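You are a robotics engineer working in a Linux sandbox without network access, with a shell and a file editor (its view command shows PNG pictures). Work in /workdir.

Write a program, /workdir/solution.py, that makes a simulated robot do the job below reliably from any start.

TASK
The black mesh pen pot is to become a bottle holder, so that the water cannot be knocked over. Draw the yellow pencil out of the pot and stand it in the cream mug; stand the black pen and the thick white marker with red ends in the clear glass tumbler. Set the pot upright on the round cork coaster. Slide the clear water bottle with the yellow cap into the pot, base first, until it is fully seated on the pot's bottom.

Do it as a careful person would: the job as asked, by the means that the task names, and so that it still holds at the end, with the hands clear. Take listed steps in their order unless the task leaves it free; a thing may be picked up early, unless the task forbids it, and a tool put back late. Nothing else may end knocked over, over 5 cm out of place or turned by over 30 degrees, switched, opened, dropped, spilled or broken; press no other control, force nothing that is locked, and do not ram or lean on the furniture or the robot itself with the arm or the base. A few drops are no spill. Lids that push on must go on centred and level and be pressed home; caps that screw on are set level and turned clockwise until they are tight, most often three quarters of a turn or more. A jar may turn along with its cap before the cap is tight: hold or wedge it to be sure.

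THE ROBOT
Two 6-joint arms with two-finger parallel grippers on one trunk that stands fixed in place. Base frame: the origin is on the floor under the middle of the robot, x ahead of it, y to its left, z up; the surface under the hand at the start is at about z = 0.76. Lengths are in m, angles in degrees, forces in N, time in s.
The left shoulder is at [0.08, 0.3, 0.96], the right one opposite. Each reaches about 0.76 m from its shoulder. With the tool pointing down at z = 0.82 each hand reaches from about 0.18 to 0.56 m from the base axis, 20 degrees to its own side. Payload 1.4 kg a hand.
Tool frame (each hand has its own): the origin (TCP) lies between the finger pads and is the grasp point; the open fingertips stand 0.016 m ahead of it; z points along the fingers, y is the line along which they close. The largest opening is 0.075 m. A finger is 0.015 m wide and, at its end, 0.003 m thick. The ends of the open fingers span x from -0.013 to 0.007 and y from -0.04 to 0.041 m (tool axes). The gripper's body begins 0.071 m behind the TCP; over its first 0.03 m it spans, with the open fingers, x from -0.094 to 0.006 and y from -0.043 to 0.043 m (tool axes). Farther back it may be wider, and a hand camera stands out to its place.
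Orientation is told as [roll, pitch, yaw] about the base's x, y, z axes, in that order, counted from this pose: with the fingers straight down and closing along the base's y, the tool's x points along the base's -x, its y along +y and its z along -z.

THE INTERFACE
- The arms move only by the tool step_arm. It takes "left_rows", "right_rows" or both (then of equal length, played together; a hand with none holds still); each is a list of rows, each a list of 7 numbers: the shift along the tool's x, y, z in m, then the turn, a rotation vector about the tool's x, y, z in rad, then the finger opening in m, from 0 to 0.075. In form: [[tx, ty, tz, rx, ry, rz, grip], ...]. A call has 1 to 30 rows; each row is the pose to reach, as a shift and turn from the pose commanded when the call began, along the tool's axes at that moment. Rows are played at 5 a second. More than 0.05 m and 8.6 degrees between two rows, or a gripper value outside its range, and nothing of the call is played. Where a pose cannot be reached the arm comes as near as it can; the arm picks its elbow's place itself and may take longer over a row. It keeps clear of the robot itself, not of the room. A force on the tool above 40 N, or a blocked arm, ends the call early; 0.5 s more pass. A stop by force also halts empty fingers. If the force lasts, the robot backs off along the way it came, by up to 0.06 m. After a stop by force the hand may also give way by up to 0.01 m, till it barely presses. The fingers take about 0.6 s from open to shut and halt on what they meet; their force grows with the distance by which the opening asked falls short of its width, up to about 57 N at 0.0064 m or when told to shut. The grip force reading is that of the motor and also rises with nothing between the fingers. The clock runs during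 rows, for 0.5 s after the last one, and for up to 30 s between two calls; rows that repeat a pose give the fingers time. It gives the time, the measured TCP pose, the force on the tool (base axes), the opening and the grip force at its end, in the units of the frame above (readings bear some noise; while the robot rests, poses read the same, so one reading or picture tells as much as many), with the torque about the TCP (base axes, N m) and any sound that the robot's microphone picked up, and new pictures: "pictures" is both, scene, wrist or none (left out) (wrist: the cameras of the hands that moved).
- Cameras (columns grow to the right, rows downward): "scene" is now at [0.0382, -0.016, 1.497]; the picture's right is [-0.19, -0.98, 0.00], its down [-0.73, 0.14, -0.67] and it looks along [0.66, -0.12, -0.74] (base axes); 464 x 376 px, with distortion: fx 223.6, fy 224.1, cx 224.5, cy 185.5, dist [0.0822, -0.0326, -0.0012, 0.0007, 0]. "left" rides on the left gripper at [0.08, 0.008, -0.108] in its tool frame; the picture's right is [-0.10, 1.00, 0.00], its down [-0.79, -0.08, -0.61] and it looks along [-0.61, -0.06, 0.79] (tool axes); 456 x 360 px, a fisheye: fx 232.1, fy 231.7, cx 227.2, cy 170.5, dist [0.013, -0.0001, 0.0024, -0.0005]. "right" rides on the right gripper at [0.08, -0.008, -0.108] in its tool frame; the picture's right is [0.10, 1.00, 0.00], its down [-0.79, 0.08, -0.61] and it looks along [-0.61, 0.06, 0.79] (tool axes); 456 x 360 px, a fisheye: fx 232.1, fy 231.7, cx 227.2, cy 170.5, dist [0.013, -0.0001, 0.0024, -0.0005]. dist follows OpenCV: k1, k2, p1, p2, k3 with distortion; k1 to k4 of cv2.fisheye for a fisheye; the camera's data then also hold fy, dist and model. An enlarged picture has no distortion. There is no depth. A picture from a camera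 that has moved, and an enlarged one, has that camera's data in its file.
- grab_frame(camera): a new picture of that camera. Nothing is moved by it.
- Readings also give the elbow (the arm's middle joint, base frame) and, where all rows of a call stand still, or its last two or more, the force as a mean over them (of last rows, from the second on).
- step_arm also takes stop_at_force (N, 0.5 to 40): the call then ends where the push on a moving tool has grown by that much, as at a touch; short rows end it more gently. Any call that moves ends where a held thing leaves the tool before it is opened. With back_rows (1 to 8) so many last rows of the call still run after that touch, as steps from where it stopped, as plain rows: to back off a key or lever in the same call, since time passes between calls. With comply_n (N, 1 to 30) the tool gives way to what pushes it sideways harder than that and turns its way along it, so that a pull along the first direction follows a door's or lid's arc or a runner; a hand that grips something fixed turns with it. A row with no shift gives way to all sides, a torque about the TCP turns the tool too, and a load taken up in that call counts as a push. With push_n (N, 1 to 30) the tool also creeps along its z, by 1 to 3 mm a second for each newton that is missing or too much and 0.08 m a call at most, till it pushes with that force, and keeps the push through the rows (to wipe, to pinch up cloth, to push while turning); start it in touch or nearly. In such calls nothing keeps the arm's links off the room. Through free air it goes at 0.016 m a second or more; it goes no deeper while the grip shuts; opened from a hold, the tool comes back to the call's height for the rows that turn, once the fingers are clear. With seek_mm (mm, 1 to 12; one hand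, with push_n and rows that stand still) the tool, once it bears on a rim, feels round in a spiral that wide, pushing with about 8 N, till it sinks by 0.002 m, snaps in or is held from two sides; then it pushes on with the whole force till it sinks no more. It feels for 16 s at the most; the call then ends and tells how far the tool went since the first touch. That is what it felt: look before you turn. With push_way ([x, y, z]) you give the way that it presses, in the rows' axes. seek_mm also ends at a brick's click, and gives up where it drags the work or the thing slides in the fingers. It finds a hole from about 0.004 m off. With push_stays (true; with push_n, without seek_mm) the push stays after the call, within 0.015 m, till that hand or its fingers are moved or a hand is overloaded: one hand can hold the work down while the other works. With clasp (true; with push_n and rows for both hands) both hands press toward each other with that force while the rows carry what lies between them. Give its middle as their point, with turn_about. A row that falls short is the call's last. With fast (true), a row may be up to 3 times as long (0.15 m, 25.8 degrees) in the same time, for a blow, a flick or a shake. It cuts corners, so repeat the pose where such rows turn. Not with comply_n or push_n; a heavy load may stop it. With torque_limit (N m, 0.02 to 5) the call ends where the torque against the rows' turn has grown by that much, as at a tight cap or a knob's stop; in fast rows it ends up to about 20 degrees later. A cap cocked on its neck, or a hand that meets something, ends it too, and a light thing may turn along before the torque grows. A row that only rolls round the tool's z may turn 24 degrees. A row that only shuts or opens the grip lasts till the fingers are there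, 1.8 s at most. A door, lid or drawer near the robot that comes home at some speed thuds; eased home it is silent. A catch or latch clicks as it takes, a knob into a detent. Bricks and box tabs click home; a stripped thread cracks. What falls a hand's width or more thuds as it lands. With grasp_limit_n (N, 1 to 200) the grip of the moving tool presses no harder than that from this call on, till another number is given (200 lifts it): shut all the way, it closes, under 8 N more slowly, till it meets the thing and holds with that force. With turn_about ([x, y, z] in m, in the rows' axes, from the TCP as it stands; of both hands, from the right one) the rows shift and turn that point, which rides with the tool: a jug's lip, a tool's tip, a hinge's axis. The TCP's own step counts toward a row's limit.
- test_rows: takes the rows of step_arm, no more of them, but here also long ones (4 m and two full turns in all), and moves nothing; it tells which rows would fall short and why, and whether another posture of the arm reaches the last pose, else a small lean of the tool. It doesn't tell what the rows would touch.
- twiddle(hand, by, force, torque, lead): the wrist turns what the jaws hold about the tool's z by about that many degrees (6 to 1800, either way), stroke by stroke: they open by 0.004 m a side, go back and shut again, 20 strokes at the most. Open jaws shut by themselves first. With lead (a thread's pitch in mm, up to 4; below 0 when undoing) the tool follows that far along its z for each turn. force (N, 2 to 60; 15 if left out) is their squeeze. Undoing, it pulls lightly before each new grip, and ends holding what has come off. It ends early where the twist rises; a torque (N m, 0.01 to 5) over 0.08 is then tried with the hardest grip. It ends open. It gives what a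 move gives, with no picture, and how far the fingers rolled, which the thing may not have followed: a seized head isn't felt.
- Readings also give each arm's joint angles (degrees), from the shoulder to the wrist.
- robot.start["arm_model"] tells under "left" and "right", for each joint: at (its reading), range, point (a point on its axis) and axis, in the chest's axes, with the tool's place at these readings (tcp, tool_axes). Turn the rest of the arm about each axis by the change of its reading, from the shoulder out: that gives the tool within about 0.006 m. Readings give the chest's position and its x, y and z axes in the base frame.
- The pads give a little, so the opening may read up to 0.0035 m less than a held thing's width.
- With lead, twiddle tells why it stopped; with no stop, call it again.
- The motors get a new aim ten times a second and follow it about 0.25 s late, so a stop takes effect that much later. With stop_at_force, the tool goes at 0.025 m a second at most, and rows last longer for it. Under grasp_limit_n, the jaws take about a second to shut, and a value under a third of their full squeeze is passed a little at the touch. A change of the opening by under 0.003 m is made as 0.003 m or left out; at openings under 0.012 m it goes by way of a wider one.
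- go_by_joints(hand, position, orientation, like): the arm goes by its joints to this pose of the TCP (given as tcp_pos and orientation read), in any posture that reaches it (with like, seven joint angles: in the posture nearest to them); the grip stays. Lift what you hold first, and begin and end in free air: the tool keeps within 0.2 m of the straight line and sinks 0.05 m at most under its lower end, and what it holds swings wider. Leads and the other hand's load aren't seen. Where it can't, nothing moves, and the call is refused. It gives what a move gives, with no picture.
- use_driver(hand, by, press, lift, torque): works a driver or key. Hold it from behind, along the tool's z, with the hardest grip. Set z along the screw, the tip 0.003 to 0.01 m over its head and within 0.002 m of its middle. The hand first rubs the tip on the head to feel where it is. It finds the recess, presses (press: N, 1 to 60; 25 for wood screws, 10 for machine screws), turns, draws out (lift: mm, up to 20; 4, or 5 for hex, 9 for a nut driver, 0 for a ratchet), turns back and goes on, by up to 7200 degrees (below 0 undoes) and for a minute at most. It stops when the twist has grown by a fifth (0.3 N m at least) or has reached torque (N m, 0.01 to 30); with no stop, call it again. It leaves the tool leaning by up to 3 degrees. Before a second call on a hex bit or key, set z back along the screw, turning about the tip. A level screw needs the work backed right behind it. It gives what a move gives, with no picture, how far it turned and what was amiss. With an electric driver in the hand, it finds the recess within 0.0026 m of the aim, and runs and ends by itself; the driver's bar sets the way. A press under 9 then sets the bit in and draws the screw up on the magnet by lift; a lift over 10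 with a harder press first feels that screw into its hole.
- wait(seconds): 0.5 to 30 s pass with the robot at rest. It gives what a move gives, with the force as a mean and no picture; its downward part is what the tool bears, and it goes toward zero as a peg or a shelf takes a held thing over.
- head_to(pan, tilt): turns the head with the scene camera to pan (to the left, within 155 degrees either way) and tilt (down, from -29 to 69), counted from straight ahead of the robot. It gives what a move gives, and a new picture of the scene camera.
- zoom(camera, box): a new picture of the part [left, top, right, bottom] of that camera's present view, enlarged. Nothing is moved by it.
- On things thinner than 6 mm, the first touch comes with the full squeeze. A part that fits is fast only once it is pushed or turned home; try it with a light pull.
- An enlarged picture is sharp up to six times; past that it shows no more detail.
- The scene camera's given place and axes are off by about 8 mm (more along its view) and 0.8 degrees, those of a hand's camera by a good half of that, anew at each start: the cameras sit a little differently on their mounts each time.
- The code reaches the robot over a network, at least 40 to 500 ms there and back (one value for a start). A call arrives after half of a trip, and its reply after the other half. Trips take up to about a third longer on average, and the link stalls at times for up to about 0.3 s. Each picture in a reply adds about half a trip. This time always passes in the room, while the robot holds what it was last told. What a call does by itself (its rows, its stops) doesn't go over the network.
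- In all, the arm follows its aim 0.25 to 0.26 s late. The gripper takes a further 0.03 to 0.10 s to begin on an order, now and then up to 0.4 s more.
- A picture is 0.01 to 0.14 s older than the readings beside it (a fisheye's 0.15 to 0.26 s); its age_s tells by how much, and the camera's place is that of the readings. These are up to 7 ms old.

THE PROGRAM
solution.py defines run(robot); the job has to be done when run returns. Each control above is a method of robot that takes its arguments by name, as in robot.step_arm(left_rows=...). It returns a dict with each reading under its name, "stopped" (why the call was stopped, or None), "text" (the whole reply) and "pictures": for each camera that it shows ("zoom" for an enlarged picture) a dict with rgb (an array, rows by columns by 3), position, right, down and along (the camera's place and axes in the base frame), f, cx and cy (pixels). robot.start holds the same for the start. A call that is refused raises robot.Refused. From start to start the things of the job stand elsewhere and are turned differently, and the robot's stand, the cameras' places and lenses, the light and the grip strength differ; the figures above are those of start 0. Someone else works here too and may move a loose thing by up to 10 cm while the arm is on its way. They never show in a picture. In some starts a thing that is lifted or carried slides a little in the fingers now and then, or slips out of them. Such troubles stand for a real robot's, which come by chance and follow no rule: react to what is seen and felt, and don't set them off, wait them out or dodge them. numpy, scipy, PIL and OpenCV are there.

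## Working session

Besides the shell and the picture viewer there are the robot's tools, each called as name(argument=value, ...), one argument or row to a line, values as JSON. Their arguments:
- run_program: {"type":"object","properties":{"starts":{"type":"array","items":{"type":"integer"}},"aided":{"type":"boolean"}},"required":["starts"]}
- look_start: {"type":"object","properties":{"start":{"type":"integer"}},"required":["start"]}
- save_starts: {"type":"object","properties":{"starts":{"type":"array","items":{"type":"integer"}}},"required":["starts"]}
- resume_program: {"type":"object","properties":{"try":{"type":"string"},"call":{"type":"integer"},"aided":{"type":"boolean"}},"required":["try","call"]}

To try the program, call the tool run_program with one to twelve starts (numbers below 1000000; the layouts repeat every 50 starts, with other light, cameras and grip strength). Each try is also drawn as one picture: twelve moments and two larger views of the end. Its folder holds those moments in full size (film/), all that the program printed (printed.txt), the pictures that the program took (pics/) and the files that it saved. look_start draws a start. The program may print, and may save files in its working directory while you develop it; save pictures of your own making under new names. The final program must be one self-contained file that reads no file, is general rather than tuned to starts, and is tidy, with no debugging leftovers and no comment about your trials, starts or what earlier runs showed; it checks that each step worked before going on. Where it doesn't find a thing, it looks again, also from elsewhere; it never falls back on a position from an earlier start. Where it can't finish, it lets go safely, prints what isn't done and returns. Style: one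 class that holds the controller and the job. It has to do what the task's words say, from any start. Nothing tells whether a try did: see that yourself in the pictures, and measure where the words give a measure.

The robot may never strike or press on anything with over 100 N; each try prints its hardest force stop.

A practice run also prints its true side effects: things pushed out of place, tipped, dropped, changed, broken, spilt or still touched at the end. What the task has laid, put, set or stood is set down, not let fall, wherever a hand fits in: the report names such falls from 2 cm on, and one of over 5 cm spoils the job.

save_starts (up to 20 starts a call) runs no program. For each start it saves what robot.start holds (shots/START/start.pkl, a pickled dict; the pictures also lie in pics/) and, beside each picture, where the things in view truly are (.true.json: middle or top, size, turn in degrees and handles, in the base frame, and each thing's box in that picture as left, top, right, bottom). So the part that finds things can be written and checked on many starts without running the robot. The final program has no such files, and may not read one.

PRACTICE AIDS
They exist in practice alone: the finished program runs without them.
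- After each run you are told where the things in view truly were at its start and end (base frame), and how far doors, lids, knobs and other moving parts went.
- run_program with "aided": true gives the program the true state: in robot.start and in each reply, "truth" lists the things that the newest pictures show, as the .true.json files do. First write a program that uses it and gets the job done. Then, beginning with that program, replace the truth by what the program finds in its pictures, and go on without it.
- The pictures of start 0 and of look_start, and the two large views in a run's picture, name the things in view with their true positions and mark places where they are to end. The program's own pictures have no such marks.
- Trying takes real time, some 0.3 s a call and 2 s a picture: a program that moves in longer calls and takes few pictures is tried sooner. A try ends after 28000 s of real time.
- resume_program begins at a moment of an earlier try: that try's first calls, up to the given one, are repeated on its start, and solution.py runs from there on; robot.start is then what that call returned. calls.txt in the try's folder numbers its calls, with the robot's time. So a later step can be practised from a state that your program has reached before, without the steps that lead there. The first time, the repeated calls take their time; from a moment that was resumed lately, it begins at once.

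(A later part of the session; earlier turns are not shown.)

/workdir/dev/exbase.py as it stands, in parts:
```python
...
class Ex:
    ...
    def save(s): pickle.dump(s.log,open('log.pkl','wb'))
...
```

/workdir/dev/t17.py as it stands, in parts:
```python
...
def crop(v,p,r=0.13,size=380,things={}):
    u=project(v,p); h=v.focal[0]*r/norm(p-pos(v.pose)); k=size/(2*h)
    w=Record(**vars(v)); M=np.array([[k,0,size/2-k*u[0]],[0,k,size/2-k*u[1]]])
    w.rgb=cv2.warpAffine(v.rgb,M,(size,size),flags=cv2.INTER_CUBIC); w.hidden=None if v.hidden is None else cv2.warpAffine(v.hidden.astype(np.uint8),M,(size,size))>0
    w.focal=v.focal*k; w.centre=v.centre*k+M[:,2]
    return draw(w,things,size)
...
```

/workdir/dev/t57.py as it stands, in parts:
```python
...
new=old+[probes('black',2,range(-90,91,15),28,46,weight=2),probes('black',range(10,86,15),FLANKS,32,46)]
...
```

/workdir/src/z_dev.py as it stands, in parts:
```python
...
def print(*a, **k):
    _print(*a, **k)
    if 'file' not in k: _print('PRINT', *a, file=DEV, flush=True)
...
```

run_program(
  starts=[40,41,42,43,44,45,46,47,48,49],
  aided=false,
)

```text
start 40: the program ran to its end; ended at 583 s after 333 calls; force stops 0; side effects: none; picture: runs/041_start40/film.png
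truly, at the start (base frame, m): pencil middle [0.474, -0.029, 0.849], turned 67.0 degrees; mug middle [0.611, 0.198, 0.807], turned 7.0 degrees; marker pen middle [0.504, -0.001, 0.831], turned -68.0 degrees; tumbler middle [0.71, 0.025, 0.806], turned -92.0 degrees; pen middle [0.503, -0.023, 0.835], turned 122.0 degrees; pen pot middle [0.487, 0.0, 0.809], turned -174.0 degrees; coaster middle [0.625, -0.111, 0.763], turned 20.0 degrees; water bottle middle [0.619, -0.229, 0.866], turned -81.0 degrees; lid middle [0.619, -0.229, 0.97], turned -81.0 degrees; control key middle [0.467, -0.639, 0.785], slid to -0.0 (shut 0.0, open 0.004); backtick key middle [0.54, -0.621, 0.792], slid to -0.0 (shut 0.0, open 0.004); tab key middle [0.523, -0.63, 0.79], slid to -0.0 (shut 0.0, open 0.004); caps lock key middle [0.505, -0.636, 0.788], slid to -0.0 (shut 0.0, open 0.004); escape key middle [0.564, -0.616, 0.795], slid to -0.0 (shut 0.0, open 0.004); shift key middle [0.487, -0.645, 0.787], slid to -0.0 (shut 0.0, open 0.004); one key middle [0.544, -0.64, 0.792], slid to -0.0 (shut 0.0, open 0.004)
truly, at the end (base frame, m): pencil middle [0.579, 0.184, 0.838], turned 45.0 degrees; mug middle [0.611, 0.198, 0.807], turned 7.0 degrees; marker pen middle [0.713, 0.047, 0.837], turned -116.0 degrees; tumbler middle [0.71, 0.025, 0.806], turned -92.0 degrees; pen middle [0.702, 0.016, 0.828], turned 33.0 degrees; pen pot middle [0.628, -0.108, 0.815], turned -174.0 degrees; coaster middle [0.626, -0.111, 0.763], turned 20.0 degrees; water bottle middle [0.627, -0.105, 0.876], turned -74.0 degrees; lid middle [0.627, -0.105, 0.98], turned -74.0 degrees
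truly, parts that move: control key slides from 0 (shut) to 4 (open) mm: -0 at the start, -0 to -0 on the way, -0 at the end; backtick key slides from 0 (shut) to 4 (open) mm: -0 at the start, -0 to -0 on the way, -0 at the end; tab key slides from 0 (shut) to 4 (open) mm: -0 at the start, -0 to -0 on the way, -0 at the end; caps lock key slides from 0 (shut) to 4 (open) mm: -0 at the start, -0 to -0 on the way, -0 at the end; escape key slides from 0 (shut) to 4 (open) mm: -0 at the start, -0 to -0 on the way, -0 at the end; shift key slides from 0 (shut) to 4 (open) mm: -0 at the start, -0 to -0 on the way, -0 at the end; one key slides from 0 (shut) to 4 (open) mm: -0 at the start, -0 to -0 on the way, -0 at the end; monitor power button slides from 0 (shut) to 2 (open) mm: -0 at the start, -0 to -0 on the way, -0 at the end
The job is done.

start 41: the program ran to its end; ended at 443 s after 332 calls; force stops 0; side effects: none; picture: runs/041_start41/film.png
truly, at the start (base frame, m): pencil middle [0.437, 0.078, 0.849], turned -8.0 degrees; mug middle [0.561, 0.266, 0.807], turned 150.0 degrees; marker pen middle [0.473, 0.057, 0.831], turned -142.0 degrees; tumbler middle [0.606, 0.067, 0.806], turned 10.0 degrees; pen middle [0.451, 0.052, 0.835], turned 47.0 degrees; pen pot middle [0.469, 0.073, 0.809], turned 111.0 degrees; coaster middle [0.654, -0.126, 0.763], turned -131.0 degrees; water bottle middle [0.491, -0.206, 0.866], turned 5.0 degrees; lid middle [0.491, -0.206, 0.97], turned 5.0 degrees; backtick key middle [0.49, -0.571, 0.792], slid to -0.0 (shut 0.0, open 0.004); escape key middle [0.514, -0.566, 0.795], slid to -0.0 (shut 0.0, open 0.004); tab key middle [0.473, -0.58, 0.79], slid to -0.0 (shut 0.0, open 0.004); control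 key middle [0.417, -0.589, 0.785], slid to -0.0 (shut 0.0, open 0.004); caps lock key middle [0.455, -0.586, 0.788], slid to -0.0 (shut 0.0, open 0.004); shift key middle [0.437, -0.595, 0.787], slid to -0.0 (shut 0.0, open 0.004); one key middle [0.494, -0.59, 0.792], slid to -0.0 (shut 0.0, open 0.004)
truly, at the end (base frame, m): pencil middle [0.551, 0.239, 0.851], turned 26.0 degrees; mug middle [0.561, 0.266, 0.807], turned 150.0 degrees; marker pen middle [0.629, 0.081, 0.84], turned -143.0 degrees; tumbler middle [0.606, 0.067, 0.806], turned 10.0 degrees; pen middle [0.585, 0.045, 0.842], turned 51.0 degrees; pen pot middle [0.656, -0.125, 0.815], turned 82.0 degrees; coaster middle [0.655, -0.126, 0.763], turned -132.0 degrees; water bottle middle [0.656, -0.125, 0.876], turned 5.0 degrees; lid middle [0.656, -0.125, 0.98], turned 5.0 degrees; control key middle [0.417, -0.589, 0.785], slid to -0.0 (shut 0.0, open 0.004); shift key middle [0.437, -0.595, 0.787], slid to -0.0 (shut 0.0, open 0.004); escape key middle [0.514, -0.566, 0.795], slid to -0.0 (shut 0.0, open 0.004); meta key middle [0.422, -0.612, 0.785], slid to -0.0 (shut 0.0, open 0.004); z key middle [0.444, -0.625, 0.787], slid to -0.0 (shut 0.0, open 0.004); microphone middle [0.274, -0.753, 1.199], turned to -0.0 degrees (shut -90.0, open 90.0)
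truly, parts that move: backtick key slides from 0 (shut) to 4 (open) mm: -0 at the start, -0 to -0 on the way, -0 at the end; escape key slides from 0 (shut) to 4 (open) mm: -0 at the start, -0 to -0 on the way, -0 at the end; tab key slides from 0 (shut) to 4 (open) mm: -0 at the start, -0 to -0 on the way, -0 at the end; control key slides from 0 (shut) to 4 (open) mm: -0 at the start, -0 to -0 on the way, -0 at the end; caps lock key slides from 0 (shut) to 4 (open) mm: -0 at the start, -0 to -0 on the way, -0 at the end; shift key slides from 0 (shut) to 4 (open) mm: -0 at the start, -0 to -0 on the way, -0 at the end; one key slides from 0 (shut) to 4 (open) mm: -0 at the start, -0 to -0 on the way, -0 at the end; monitor power button slides from 0 (shut) to 2 (open) mm: -0 at the start, -0 to -0 on the way, -0 at the end
The job is done.

start 42: the program ran to its end; ended at 569 s after 332 calls; force stops 0; side effects: none; picture: runs/041_start42/film.png
truly, at the start (base frame, m): pencil middle [0.507, 0.019, 0.849], turned 14.0 degrees; mug middle [0.409, 0.145, 0.807], turned 176.0 degrees; marker pen middle [0.548, 0.012, 0.831], turned -121.0 degrees; tumbler middle [0.581, 0.157, 0.806], turned -166.0 degrees; pen middle [0.529, -0.001, 0.835], turned 69.0 degrees; pen pot middle [0.538, 0.026, 0.809], turned 133.0 degrees; coaster middle [0.53, -0.168, 0.763], turned -60.0 degrees; water bottle middle [0.398, -0.192, 0.866], turned 84.0 degrees; lid middle [0.398, -0.192, 0.97], turned 84.0 degrees; escape key middle [0.464, -0.616, 0.795], slid to -0.0 (shut 0.0, open 0.004); backtick key middle [0.44, -0.621, 0.792], slid to -0.0 (shut 0.0, open 0.004); tab key middle [0.423, -0.63, 0.79], slid to -0.0 (shut 0.0, open 0.004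); caps lock key middle [0.405, -0.636, 0.788], slid to -0.0 (shut 0.0, open 0.004); control key middle [0.367, -0.639, 0.785], slid to -0.0 (shut 0.0, open 0.004); one key middle [0.444, -0.64, 0.792], slid to -0.0 (shut 0.0, open 0.004); shift key middle [0.387, -0.645, 0.787], slid to -0.0 (shut 0.0, open 0.004)
truly, at the end (base frame, m): pencil middle [0.426, 0.114, 0.851], turned 84.0 degrees; mug middle [0.409, 0.145, 0.807], turned 176.0 degrees; marker pen middle [0.6, 0.139, 0.839], turned 135.0 degrees; tumbler middle [0.581, 0.157, 0.806], turned -166.0 degrees; pen middle [0.571, 0.15, 0.828], turned 37.0 degrees; pen pot middle [0.528, -0.168, 0.815], turned 131.0 degrees; coaster middle [0.531, -0.168, 0.763], turned -61.0 degrees; water bottle middle [0.531, -0.171, 0.876], turned 84.0 degrees; lid middle [0.531, -0.171, 0.98], turned 84.0 degrees; backtick key middle [0.44, -0.621, 0.792], slid to -0.0 (shut 0.0, open 0.004); tab key middle [0.423, -0.63, 0.79], slid to -0.0 (shut 0.0, open 0.004); control key middle [0.367, -0.639, 0.785], slid to -0.0 (shut 0.0, open 0.004); caps lock key middle [0.405, -0.636, 0.788], slid to -0.0 (shut 0.0, open 0.004); shift key middle [0.387, -0.645, 0.787], slid to -0.0 (shut 0.0, open 0.004)
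truly, parts that move: escape key slides from 0 (shut) to 4 (open) mm: -0 at the start, -0 to -0 on the way, -0 at the end; backtick key slides from 0 (shut) to 4 (open) mm: -0 at the start, -0 to -0 on the way, -0 at the end; tab key slides from 0 (shut) to 4 (open) mm: -0 at the start, -0 to -0 on the way, -0 at the end; caps lock key slides from 0 (shut) to 4 (open) mm: -0 at the start, -0 to -0 on the way, -0 at the end; control key slides from 0 (shut) to 4 (open) mm: -0 at the start, -0 to -0 on the way, -0 at the end; one key slides from 0 (shut) to 4 (open) mm: -0 at the start, -0 to -0 on the way, -0 at the end; shift key slides from 0 (shut) to 4 (open) mm: -0 at the start, -0 to -0 on the way, -0 at the end; function one key slides from 0 (shut) to 4 (open) mm: -0 at the start, -0 to -0 on the way, -0 at the end
The job is done.

start 43: the program ran to its end; ended at 500 s after 344 calls; force stops 0; side effects: none; picture: runs/041_start43/film.png
truly, at the start (base frame, m): pencil middle [0.468, 0.039, 0.849], turned 121.0 degrees; mug middle [0.461, 0.25, 0.807], turned -39.0 degrees; marker pen middle [0.462, 0.08, 0.831], turned -14.0 degrees; tumbler middle [0.622, 0.157, 0.806], turned 174.0 degrees; pen middle [0.48, 0.066, 0.835], turned 176.0 degrees; pen pot middle [0.452, 0.067, 0.809], turned -120.0 degrees; coaster middle [0.648, -0.093, 0.763], turned 27.0 degrees; water bottle middle [0.479, -0.166, 0.866], turned 48.0 degrees; lid middle [0.479, -0.166, 0.97], turned 48.0 degrees; backtick key middle [0.49, -0.571, 0.792], slid to -0.0 (shut 0.0, open 0.004); escape key middle [0.514, -0.566, 0.795], slid to -0.0 (shut 0.0, open 0.004); tab key middle [0.473, -0.58, 0.79], slid to -0.0 (shut 0.0, open 0.004); control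 key middle [0.417, -0.589, 0.785], slid to -0.0 (shut 0.0, open 0.004); caps lock key middle [0.455, -0.586, 0.788], slid to -0.0 (shut 0.0, open 0.004); shift key middle [0.437, -0.595, 0.787], slid to -0.0 (shut 0.0, open 0.004); one key middle [0.494, -0.59, 0.792], slid to -0.0 (shut 0.0, open 0.004)
truly, at the end (base frame, m): pencil middle [0.433, 0.249, 0.837], turned 42.0 degrees; mug middle [0.461, 0.25, 0.807], turned -39.0 degrees; marker pen middle [0.625, 0.133, 0.84], turned 76.0 degrees; tumbler middle [0.622, 0.157, 0.806], turned 174.0 degrees; pen middle [0.61, 0.154, 0.828], turned 9.0 degrees; pen pot middle [0.647, -0.09, 0.815], turned 177.0 degrees; coaster middle [0.648, -0.093, 0.763], turned 26.0 degrees; water bottle middle [0.649, -0.087, 0.876], turned 64.0 degrees; lid middle [0.649, -0.087, 0.98], turned 64.0 degrees; control key middle [0.417, -0.589, 0.785], slid to -0.0 (shut 0.0, open 0.004); shift key middle [0.437, -0.595, 0.787], slid to -0.0 (shut 0.0, open 0.004); meta key middle [0.422, -0.612, 0.785], slid to -0.0 (shut 0.0, open 0.004)
truly, parts that move: backtick key slides from 0 (shut) to 4 (open) mm: -0 at the start, -0 to -0 on the way, -0 at the end; escape key slides from 0 (shut) to 4 (open) mm: -0 at the start, -0 to -0 on the way, -0 at the end; tab key slides from 0 (shut) to 4 (open) mm: -0 at the start, -0 to -0 on the way, -0 at the end; control key slides from 0 (shut) to 4 (open) mm: -0 at the start, -0 to -0 on the way, -0 at the end; caps lock key slides from 0 (shut) to 4 (open) mm: -0 at the start, -0 to -0 on the way, -0 at the end; shift key slides from 0 (shut) to 4 (open) mm: -0 at the start, -0 to -0 on the way, -0 at the end; one key slides from 0 (shut) to 4 (open) mm: -0 at the start, -0 to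 -0 on the way, -0 at the end; monitor power button slides from 0 (shut) to 2 (open) mm: -0 at the start, -0 to -0 on the way, -0 at the end
The job is done.

start 44: the program ran to its end; ended at 549 s after 336 calls; force stops 0; side effects: none; picture: runs/041_start44/film.png
truly, at the start (base frame, m): pencil middle [0.517, -0.1, 0.849], turned 96.0 degrees; mug middle [0.502, 0.105, 0.807], turned -2.0 degrees; marker pen middle [0.529, -0.06, 0.831], turned -39.0 degrees; tumbler middle [0.667, 0.057, 0.806], turned 114.0 degrees; pen middle [0.539, -0.081, 0.835], turned 151.0 degrees; pen pot middle [0.514, -0.068, 0.809], turned -145.0 degrees; coaster middle [0.644, -0.116, 0.763], turned 7.0 degrees; water bottle middle [0.473, -0.208, 0.866], turned -53.0 degrees; lid middle [0.473, -0.208, 0.97], turned -53.0 degrees; backtick key middle [0.49, -0.571, 0.792], slid to -0.0 (shut 0.0, open 0.004); escape key middle [0.514, -0.566, 0.795], slid to -0.0 (shut 0.0, open 0.004); tab key middle [0.473, -0.58, 0.79], slid to -0.0 (shut 0.0, open 0.004); control key middle [0.417, -0.589, 0.785], slid to -0.0 (shut 0.0, open 0.004); caps lock key middle [0.455, -0.586, 0.788], slid to -0.0 (shut 0.0, open 0.004); shift key middle [0.437, -0.595, 0.787], slid to -0.0 (shut 0.0, open 0.004); one key middle [0.494, -0.59, 0.792], slid to -0.0 (shut 0.0, open 0.004)
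truly, at the end (base frame, m): pencil middle [0.473, 0.091, 0.837], turned 47.0 degrees; mug middle [0.502, 0.105, 0.807], turned -2.0 degrees; marker pen middle [0.649, 0.041, 0.84], turned 41.0 degrees; tumbler middle [0.667, 0.057, 0.806], turned 114.0 degrees; pen middle [0.655, 0.061, 0.828], turned -28.0 degrees; pen pot middle [0.647, -0.119, 0.815], turned -154.0 degrees; coaster middle [0.645, -0.116, 0.763], turned 6.0 degrees; water bottle middle [0.649, -0.122, 0.876], turned -68.0 degrees; lid middle [0.649, -0.122, 0.98], turned -68.0 degrees; control key middle [0.417, -0.589, 0.785], slid to -0.0 (shut 0.0, open 0.004); shift key middle [0.437, -0.595, 0.787], slid to -0.0 (shut 0.0, open 0.004); escape key middle [0.514, -0.566, 0.795], slid to -0.0 (shut 0.0, open 0.004); meta key middle [0.422, -0.612, 0.785], slid to -0.0 (shut 0.0, open 0.004); alt key middle [0.426, -0.636, 0.785], slid to -0.0 (shut 0.0, open 0.004); microphone middle [0.274, -0.753, 1.199], turned to -0.0 degrees (shut -90.0, open 90.0)
truly, parts that move: backtick key slides from 0 (shut) to 4 (open) mm: -0 at the start, -0 to -0 on the way, -0 at the end; escape key slides from 0 (shut) to 4 (open) mm: -0 at the start, -0 to -0 on the way, -0 at the end; tab key slides from 0 (shut) to 4 (open) mm: -0 at the start, -0 to -0 on the way, -0 at the end; control key slides from 0 (shut) to 4 (open) mm: -0 at the start, -0 to -0 on the way, -0 at the end; caps lock key slides from 0 (shut) to 4 (open) mm: -0 at the start, -0 to -0 on the way, -0 at the end; shift key slides from 0 (shut) to 4 (open) mm: -0 at the start, -0 to -0 on the way, -0 at the end; one key slides from 0 (shut) to 4 (open) mm: -0 at the start, -0 to -0 on the way, -0 at the end; monitor power button slides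 from 0 (shut) to 2 (open) mm: -0 at the start, -0 to -0 on the way, -0 at the end
The job is done.

start 45: the program ran to its end; ended at 522 s after 319 calls; force stops 0; side effects: none; picture: runs/041_start45/film.png
truly, at the start (base frame, m): pencil middle [0.417, 0.011, 0.849], turned -40.0 degrees; mug middle [0.456, 0.264, 0.807], turned -119.0 degrees; marker pen middle [0.436, -0.026, 0.831], turned -175.0 degrees; tumbler middle [0.617, 0.044, 0.806], turned 87.0 degrees; pen middle [0.414, -0.018, 0.835], turned 15.0 degrees; pen pot middle [0.441, -0.01, 0.809], turned 79.0 degrees; coaster middle [0.471, -0.171, 0.763], turned -95.0 degrees; water bottle middle [0.53, -0.31, 0.866], turned 110.0 degrees; lid middle [0.53, -0.31, 0.97], turned 110.0 degrees; backtick key middle [0.49, -0.621, 0.792], slid to -0.0 (shut 0.0, open 0.004); escape key middle [0.514, -0.616, 0.795], slid to -0.0 (shut 0.0, open 0.004); tab key middle [0.473, -0.63, 0.79], slid to -0.0 (shut 0.0, open 0.004); control key middle [0.417, -0.639, 0.785], slid to -0.0 (shut 0.0, open 0.004); caps lock key middle [0.455, -0.636, 0.788], slid to -0.0 (shut 0.0, open 0.004); shift key middle [0.437, -0.645, 0.787], slid to -0.0 (shut 0.0, open 0.004); one key middle [0.494, -0.64, 0.792], slid to -0.0 (shut 0.0, open 0.004)
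truly, at the end (base frame, m): pencil middle [0.471, 0.25, 0.851], turned 93.0 degrees; mug middle [0.456, 0.264, 0.807], turned -119.0 degrees; marker pen middle [0.643, 0.042, 0.84], turned -179.0 degrees; tumbler middle [0.617, 0.044, 0.806], turned 87.0 degrees; pen middle [0.587, 0.042, 0.841], turned 6.0 degrees; pen pot middle [0.473, -0.168, 0.815], turned 83.0 degrees; coaster middle [0.472, -0.171, 0.763], turned -96.0 degrees; water bottle middle [0.477, -0.168, 0.876], turned 105.0 degrees; lid middle [0.477, -0.168, 0.98], turned 105.0 degrees; control key middle [0.417, -0.639, 0.785], slid to -0.0 (shut 0.0, open 0.004)
truly, parts that move: backtick key slides from 0 (shut) to 4 (open) mm: -0 at the start, -0 to -0 on the way, -0 at the end; escape key slides from 0 (shut) to 4 (open) mm: -0 at the start, -0 to -0 on the way, -0 at the end; tab key slides from 0 (shut) to 4 (open) mm: -0 at the start, -0 to -0 on the way, -0 at the end; control key slides from 0 (shut) to 4 (open) mm: -0 at the start, -0 to -0 on the way, -0 at the end; caps lock key slides from 0 (shut) to 4 (open) mm: -0 at the start, -0 to -0 on the way, -0 at the end; shift key slides from 0 (shut) to 4 (open) mm: -0 at the start, -0 to -0 on the way, -0 at the end; one key slides from 0 (shut) to 4 (open) mm: -0 at the start, -0 to -0 on the way, -0 at the end; monitor power button slides from 0 (shut) to 2 (open) mm: -0 at the start, -0 to -0 on the way, -0 at the end
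The job is done.

start 46: the program ran to its end; ended at 467 s after 331 calls; force stops 0; side effects: none; picture: runs/041_start46/film.png
truly, at the start (base frame, m): pencil middle [0.44, -0.005, 0.849], turned 151.0 degrees; mug middle [0.473, 0.327, 0.807], turned -156.0 degrees; marker pen middle [0.414, 0.028, 0.831], turned 16.0 degrees; tumbler middle [0.549, 0.067, 0.806], turned 71.0 degrees; pen middle [0.437, 0.024, 0.835], turned -154.0 degrees; pen pot middle [0.412, 0.011, 0.809], turned -90.0 degrees; coaster middle [0.591, -0.104, 0.763], turned -65.0 degrees; water bottle middle [0.446, -0.184, 0.866], turned -97.0 degrees; lid middle [0.446, -0.184, 0.97], turned -97.0 degrees; escape key middle [0.464, -0.566, 0.795], slid to -0.0 (shut 0.0, open 0.004); backtick key middle [0.44, -0.571, 0.792], slid to -0.0 (shut 0.0, open 0.004); tab key middle [0.423, -0.58, 0.79], slid to -0.0 (shut 0.0, open 0.004); caps lock key middle [0.405, -0.586, 0.788], slid to -0.0 (shut 0.0, open 0.004); control key middle [0.367, -0.589, 0.785], slid to -0.0 (shut 0.0, open 0.004); one key middle [0.444, -0.59, 0.792], slid to -0.0 (shut 0.0, open 0.004); shift key middle [0.387, -0.595, 0.787], slid to -0.0 (shut 0.0, open 0.004)
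truly, at the end (base frame, m): pencil middle [0.52, 0.36, 0.851], turned 90.0 degrees; mug middle [0.501, 0.386, 0.807], turned -164.0 degrees; marker pen middle [0.532, 0.049, 0.84], turned 53.0 degrees; tumbler middle [0.549, 0.067, 0.806], turned 71.0 degrees; pen middle [0.575, 0.083, 0.842], turned -158.0 degrees; pen pot middle [0.59, -0.1, 0.815], turned -129.0 degrees; coaster middle [0.592, -0.104, 0.763], turned -65.0 degrees; water bottle middle [0.589, -0.098, 0.876], turned -96.0 degrees; lid middle [0.589, -0.098, 0.98], turned -96.0 degrees; control key middle [0.367, -0.589, 0.785], slid to -0.0 (shut 0.0, open 0.004); tab key middle [0.423, -0.58, 0.79], slid to -0.0 (shut 0.0, open 0.004); caps lock key middle [0.405, -0.586, 0.788], slid to -0.0 (shut 0.0, open 0.004); shift key middle [0.387, -0.595, 0.787], slid to -0.0 (shut 0.0, open 0.004); meta key middle [0.372, -0.612, 0.785], slid to -0.0 (shut 0.0, open 0.004); q key middle [0.428, -0.603, 0.79], slid to -0.0 (shut 0.0, open 0.004); a key middle [0.41, -0.612, 0.788], slid to -0.0 (shut 0.0, open 0.004)
truly, parts that move: escape key slides from 0 (shut) to 4 (open) mm: -0 at the start, -0 to -0 on the way, -0 at the end; backtick key slides from 0 (shut) to 4 (open) mm: -0 at the start, -0 to -0 on the way, -0 at the end; tab key slides from 0 (shut) to 4 (open) mm: -0 at the start, -0 to -0 on the way, -0 at the end; caps lock key slides from 0 (shut) to 4 (open) mm: -0 at the start, -0 to -0 on the way, -0 at the end; control key slides from 0 (shut) to 4 (open) mm: -0 at the start, -0 to -0 on the way, -0 at the end; one key slides from 0 (shut) to 4 (open) mm: -0 at the start, -0 to -0 on the way, -0 at the end; shift key slides from 0 (shut) to 4 (open) mm: -0 at the start, -0 to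 -0 on the way, -0 at the end; function one key slides from 0 (shut) to 4 (open) mm: -0 at the start, -0 to -0 on the way, -0 at the end
The job is done.

start 47: the program ran to its end; ended at 437 s after 331 calls; force stops 0; side effects: none; picture: runs/041_start47/film.png
truly, at the start (base frame, m): pencil middle [0.474, 0.048, 0.849], turned -47.0 degrees; mug middle [0.533, 0.275, 0.807], turned 91.0 degrees; marker pen middle [0.489, 0.01, 0.831], turned 179.0 degrees; tumbler middle [0.607, 0.084, 0.806], turned -170.0 degrees; pen middle [0.468, 0.02, 0.835], turned 8.0 degrees; pen pot middle [0.496, 0.025, 0.809], turned 72.0 degrees; coaster middle [0.632, -0.092, 0.763], turned -61.0 degrees; water bottle middle [0.618, -0.231, 0.866], turned -46.0 degrees; lid middle [0.618, -0.231, 0.97], turned -46.0 degrees; control key middle [0.467, -0.639, 0.785], slid to -0.0 (shut 0.0, open 0.004); backtick key middle [0.54, -0.621, 0.792], slid to -0.0 (shut 0.0, open 0.004); tab key middle [0.523, -0.63, 0.79], slid to -0.0 (shut 0.0, open 0.004); caps lock key middle [0.505, -0.636, 0.788], slid to -0.0 (shut 0.0, open 0.004); escape key middle [0.564, -0.616, 0.795], slid to -0.0 (shut 0.0, open 0.004); shift key middle [0.487, -0.645, 0.787], slid to -0.0 (shut 0.0, open 0.004); one key middle [0.544, -0.64, 0.792], slid to -0.0 (shut 0.0, open 0.004)
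truly, at the end (base frame, m): pencil middle [0.508, 0.238, 0.851], turned 29.0 degrees; mug middle [0.533, 0.275, 0.807], turned 91.0 degrees; marker pen middle [0.632, 0.083, 0.839], turned 172.0 degrees; tumbler middle [0.607, 0.084, 0.806], turned -170.0 degrees; pen middle [0.579, 0.081, 0.839], turned 8.0 degrees; pen pot middle [0.633, -0.093, 0.815], turned 77.0 degrees; coaster middle [0.633, -0.091, 0.763], turned -62.0 degrees; water bottle middle [0.634, -0.093, 0.876], turned -40.0 degrees; lid middle [0.634, -0.093, 0.98], turned -40.0 degrees
truly, parts that move: control key slides from 0 (shut) to 4 (open) mm: -0 at the start, -0 to -0 on the way, -0 at the end; backtick key slides from 0 (shut) to 4 (open) mm: -0 at the start, -0 to -0 on the way, -0 at the end; tab key slides from 0 (shut) to 4 (open) mm: -0 at the start, -0 to -0 on the way, -0 at the end; caps lock key slides from 0 (shut) to 4 (open) mm: -0 at the start, -0 to -0 on the way, -0 at the end; escape key slides from 0 (shut) to 4 (open) mm: -0 at the start, -0 to -0 on the way, -0 at the end; shift key slides from 0 (shut) to 4 (open) mm: -0 at the start, -0 to -0 on the way, -0 at the end; one key slides from 0 (shut) to 4 (open) mm: -0 at the start, -0 to -0 on the way, -0 at the end; monitor power button slides from 0 (shut) to 2 (open) mm: -0 at the start, -0 to -0 on the way, -0 at the end
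The job is done.

start 48: the program ran to its end; ended at 486 s after 334 calls; force stops 0; side effects: none; picture: runs/041_start48/film.png
truly, at the start (base frame, m): pencil middle [0.525, 0.003, 0.849], turned 90.0 degrees; mug middle [0.62, 0.185, 0.807], turned 159.0 degrees; marker pen middle [0.541, 0.041, 0.831], turned -44.0 degrees; tumbler middle [0.713, 0.025, 0.806], turned -57.0 degrees; pen middle [0.549, 0.02, 0.835], turned 145.0 degrees; pen pot middle [0.525, 0.035, 0.809], turned -151.0 degrees; coaster middle [0.611, -0.12, 0.763], turned -1.0 degrees; water bottle middle [0.635, -0.285, 0.866], turned -16.0 degrees; lid middle [0.635, -0.285, 0.97], turned -16.0 degrees; control key middle [0.467, -0.639, 0.785], slid to -0.0 (shut 0.0, open 0.004); backtick key middle [0.54, -0.621, 0.792], slid to -0.0 (shut 0.0, open 0.004); tab key middle [0.523, -0.63, 0.79], slid to -0.0 (shut 0.0, open 0.004); caps lock key middle [0.505, -0.636, 0.788], slid to -0.0 (shut 0.0, open 0.004); escape key middle [0.564, -0.616, 0.795], slid to -0.0 (shut 0.0, open 0.004); shift key middle [0.487, -0.645, 0.787], slid to -0.0 (shut 0.0, open 0.004); one key middle [0.544, -0.64, 0.792], slid to -0.0 (shut 0.0, open 0.004)
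truly, at the end (base frame, m): pencil middle [0.61, 0.163, 0.851], turned 19.0 degrees; mug middle [0.62, 0.185, 0.807], turned 159.0 degrees; marker pen middle [0.7, 0.046, 0.838], turned -53.0 degrees; tumbler middle [0.713, 0.025, 0.806], turned -57.0 degrees; pen middle [0.725, 0.028, 0.828], turned -155.0 degrees; pen pot middle [0.613, -0.12, 0.815], turned -155.0 degrees; coaster middle [0.612, -0.12, 0.763], turned -2.0 degrees; water bottle middle [0.611, -0.12, 0.876], turned -9.0 degrees; lid middle [0.611, -0.12, 0.98], turned -9.0 degrees
truly, parts that move: control key slides from 0 (shut) to 4 (open) mm: -0 at the start, -0 to -0 on the way, -0 at the end; backtick key slides from 0 (shut) to 4 (open) mm: -0 at the start, -0 to -0 on the way, -0 at the end; tab key slides from 0 (shut) to 4 (open) mm: -0 at the start, -0 to -0 on the way, -0 at the end; caps lock key slides from 0 (shut) to 4 (open) mm: -0 at the start, -0 to -0 on the way, -0 at the end; escape key slides from 0 (shut) to 4 (open) mm: -0 at the start, -0 to -0 on the way, -0 at the end; shift key slides from 0 (shut) to 4 (open) mm: -0 at the start, -0 to -0 on the way, -0 at the end; one key slides from 0 (shut) to 4 (open) mm: -0 at the start, -0 to -0 on the way, -0 at the end; monitor power button slides from 0 (shut) to 2 (open) mm: -0 at the start, -0 to -0 on the way, -0 at the end
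The job is done.

start 49: the program ran to its end; ended at 437 s after 325 calls; force stops 0; side effects: none; picture: runs/041_start49/film.png
truly, at the start (base frame, m): pencil middle [0.411, 0.018, 0.849], turned -26.0 degrees; mug middle [0.549, 0.326, 0.807], turned 160.0 degrees; marker pen middle [0.439, -0.013, 0.831], turned -161.0 degrees; tumbler middle [0.645, 0.162, 0.806], turned 18.0 degrees; pen middle [0.416, -0.011, 0.835], turned 29.0 degrees; pen pot middle [0.44, 0.004, 0.809], turned 93.0 degrees; coaster middle [0.606, 0.028, 0.763], turned 81.0 degrees; water bottle middle [0.503, -0.183, 0.866], turned -20.0 degrees; lid middle [0.503, -0.183, 0.97], turned -20.0 degrees; backtick key middle [0.49, -0.521, 0.792], slid to -0.0 (shut 0.0, open 0.004); tab key middle [0.473, -0.53, 0.79], slid to -0.0 (shut 0.0, open 0.004); control key middle [0.417, -0.539, 0.785], slid to -0.0 (shut 0.0, open 0.004); caps lock key middle [0.455, -0.536, 0.788], slid to -0.0 (shut 0.0, open 0.004); escape key middle [0.514, -0.516, 0.795], slid to -0.0 (shut 0.0, open 0.004); shift key middle [0.437, -0.545, 0.787], slid to -0.0 (shut 0.0, open 0.004); one key middle [0.494, -0.54, 0.792], slid to -0.0 (shut 0.0, open 0.004)
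truly, at the end (base frame, m): pencil middle [0.538, 0.306, 0.851], turned 11.0 degrees; mug middle [0.549, 0.326, 0.807], turned 160.0 degrees; marker pen middle [0.665, 0.18, 0.84], turned -124.0 degrees; tumbler middle [0.645, 0.162, 0.806], turned 18.0 degrees; pen middle [0.628, 0.138, 0.841], turned 46.0 degrees; pen pot middle [0.607, 0.028, 0.815], turned 82.0 degrees; coaster middle [0.606, 0.028, 0.763], turned 80.0 degrees; water bottle middle [0.605, 0.03, 0.876], turned -58.0 degrees; control key middle [0.417, -0.539, 0.785], slid to -0.0 (shut 0.0, open 0.004); caps lock key middle [0.455, -0.536, 0.788], slid to -0.0 (shut 0.0, open 0.004); shift key middle [0.437, -0.545, 0.787], slid to -0.0 (shut 0.0, open 0.004); backtick key middle [0.49, -0.521, 0.792], slid to -0.0 (shut 0.0, open 0.004); meta key middle [0.422, -0.562, 0.785], slid to -0.0 (shut 0.0, open 0.004); escape key middle [0.514, -0.516, 0.795], slid to -0.0 (shut 0.0, open 0.004); microphone middle [0.274, -0.703, 1.199], turned to -0.0 degrees (shut -90.0, open 90.0); one key middle [0.494, -0.54, 0.792], slid to -0.0 (shut 0.0, open 0.004)
truly, parts that move: backtick key slides from 0 (shut) to 4 (open) mm: -0 at the start, -0 to -0 on the way, -0 at the end; tab key slides from 0 (shut) to 4 (open) mm: -0 at the start, -0 to -0 on the way, -0 at the end; control key slides from 0 (shut) to 4 (open) mm: -0 at the start, -0 to -0 on the way, -0 at the end; caps lock key slides from 0 (shut) to 4 (open) mm: -0 at the start, -0 to -0 on the way, -0 at the end; escape key slides from 0 (shut) to 4 (open) mm: -0 at the start, -0 to -0 on the way, -0 at the end; shift key slides from 0 (shut) to 4 (open) mm: -0 at the start, -0 to -0 on the way, -0 at the end; one key slides from 0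 (shut) to 4 (open) mm: -0 at the start, -0 to -0 on the way, -0 at the end; function one key slides from 0 (shut) to 4 (open) mm: -0 at the start, -0 to -0 on the way, -0 at the end
The job is done.
```

```bash
cd /workdir && for s in 40 41 42 43 44 45 46 47 48 49; do echo "== $s: $(cat runs/041_start$s/printed.txt | tr '\n' '|')"; done; ls runs/041_start46 runs/041_start46/film; echo; for d in runs/038_* runs/039_*; do echo "== $d: $(cat $d/printed.txt | tr '\n' '|' | cut -c1-250)"; done
```

```text
== 40: The job is done.|
== 41: The job is done.|
== 42: The job is done.|
== 43: The job is done.|
== 44: The job is done.|
== 45: The job is done.|
== 46: The job is done.|
== 47: The job is done.|
== 48: The job is done.|
== 49: The job is done.|
runs/041_start46:
calls.txt
film
film.png
pics
printed.txt
solution.py

runs/041_start46/film:
00_0s.png
01_24s.png
02_46s.png
03_76s.png
04_104s.png
05_124s.png
06_173s.png
07_207s.png
08_270s.png
09_336s.png
10_395s.png
11_467s.png

== runs/038_start107: The job is done.|
== runs/038_start108: The job is done.|
== runs/038_start109: The job is done.|
== runs/038_start110: The job is done.|
== runs/038_start111: The job is done.|
== runs/038_start112: The job is done.|
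== runs/038_start113: The job is done.|
== runs/038_start114: The job is done.|
== runs/038_start115: The job is done.|
== runs/038_start116: The job is done.|
== runs/038_start117: The job is done.|
== runs/038_start118: The job is done.|
== runs/039_start119: The job is done.|
== runs/039_start120: Setback: there is no room to take the pen.|The job is done.|
== runs/039_start121: The job is done.|
== runs/039_start122: The job is done.|
== runs/039_start123: The job is done.|
== runs/039_start124: The job is done.|
== runs/039_start125: The job is done.|
== runs/039_start126: The job is done.|
== runs/039_start127: Setback: the right arm stopped in row 9 (right hand): the arm was blocked; the commanded pose is now the measured one.|The job is done.|
== runs/039_start129: The job is done.|
== runs/039_start130: Setback: the fingers missed the pen.|The job is done.|
== runs/039_start131: The job is done.|
```

View /workdir/runs/041_start46/film.png

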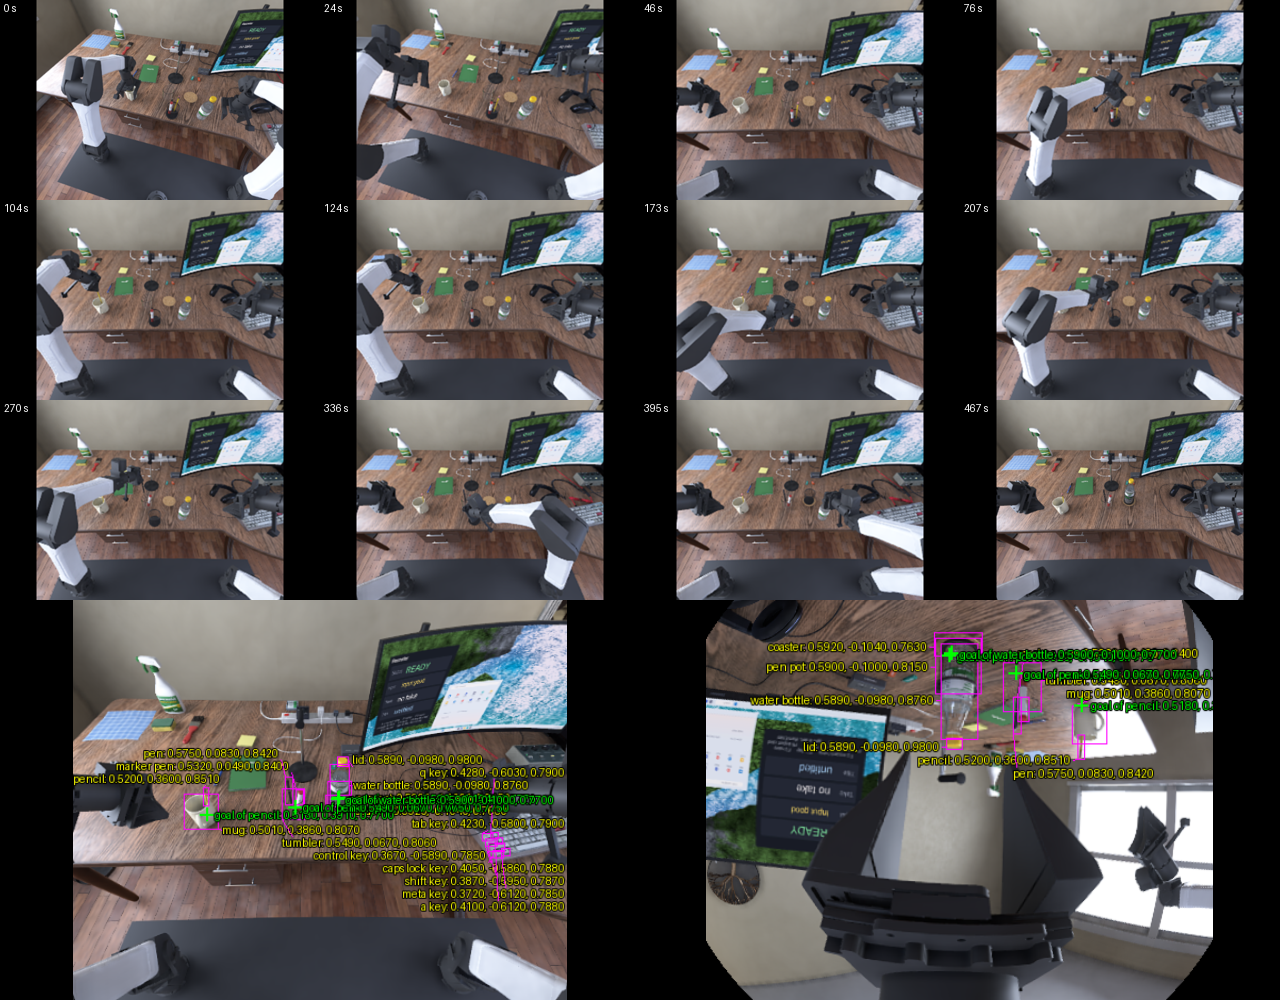

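```bash
cd /workdir && python3 - <<'E'
from PIL import Image, ImageDraw
import glob
fs=['runs/041_start46/film/'+n for n in ('03_76s.png','04_104s.png','05_124s.png','06_173s.png')]
ims=[Image.open(f).convert('RGB') for f in fs]
print(ims[0].size)
W,H=ims[0].size
out=Image.new('RGB',(1200,900))
for i,im in enumerate(ims):
    c=im.crop((int(0.0*W),int(0.2*H),int(0.6*W),int(0.75*H))).resize((600,450),Image.LANCZOS)
    ImageDraw.Draw(c).text((4,4),fs[i].split('/')[-1],fill=(255,255,0))
    out.paste(c,((i%2)*600,(i//2)*450))
out.save('view/a.png')
out=Image.new('RGB',(1500,1320))
for k,s in enumerate(range(40,50)):
    f=sorted(glob.glob(f'runs/041_start{s}/film/11_*'))[0]
    im=Image.open(f).convert('RGB')
    c=im.crop((int(0.2*W),int(0.3*H),int(0.72*W),int(0.68*H))).resize((500,330),Image.LANCZOS)
    ImageDraw.Draw(c).text((4,4),str(s),fill=(255,255,0))
    out.paste(c,((k%3)*500,(k//3)*330))
out.save('view/b.png')
import numpy as np
d={40:((.628,-.108),(.626,-.111),(.627,-.105)),41:((.656,-.125),(.655,-.126),(.656,-.125)),42:((.528,-.168),(.531,-.168),(.531,-.171)),43:((.647,-.09),(.648,-.093),(.649,-.087)),44:((.647,-.119),(.645,-.116),(.649,-.122)),45:((.473,-.168),(.472,-.171),(.477,-.168)),46:((.59,-.1),(.592,-.104),(.589,-.098)),47:((.633,-.093),(.633,-.091),(.634,-.093)),48:((.613,-.12),(.612,-.12),(.611,-.12)),49:((.607,.028),(.606,.028),(.605,.03))}
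for s,(p,c,b) in d.items(): print(s, 'pot-coaster %.1f mm'%(1e3*np.hypot(*np.subtract(p,c))), 'bottle-pot %.1f mm'%(1e3*np.hypot(*np.subtract(p,b))))
E
cmp solution.py dev/final_v1.py && cmp solution.py runs/041_start46/solution.py && echo same
```

```text
(640, 400)
40 pot-coaster 3.6 mm bottle-pot 3.2 mm
41 pot-coaster 1.4 mm bottle-pot 0.0 mm
42 pot-coaster 3.0 mm bottle-pot 4.2 mm
43 pot-coaster 3.2 mm bottle-pot 3.6 mm
44 pot-coaster 3.6 mm bottle-pot 3.6 mm
45 pot-coaster 3.2 mm bottle-pot 4.0 mm
46 pot-coaster 4.5 mm bottle-pot 2.2 mm
47 pot-coaster 2.0 mm bottle-pot 1.0 mm
48 pot-coaster 1.0 mm bottle-pot 2.0 mm
49 pot-coaster 1.0 mm bottle-pot 2.8 mm
same
```

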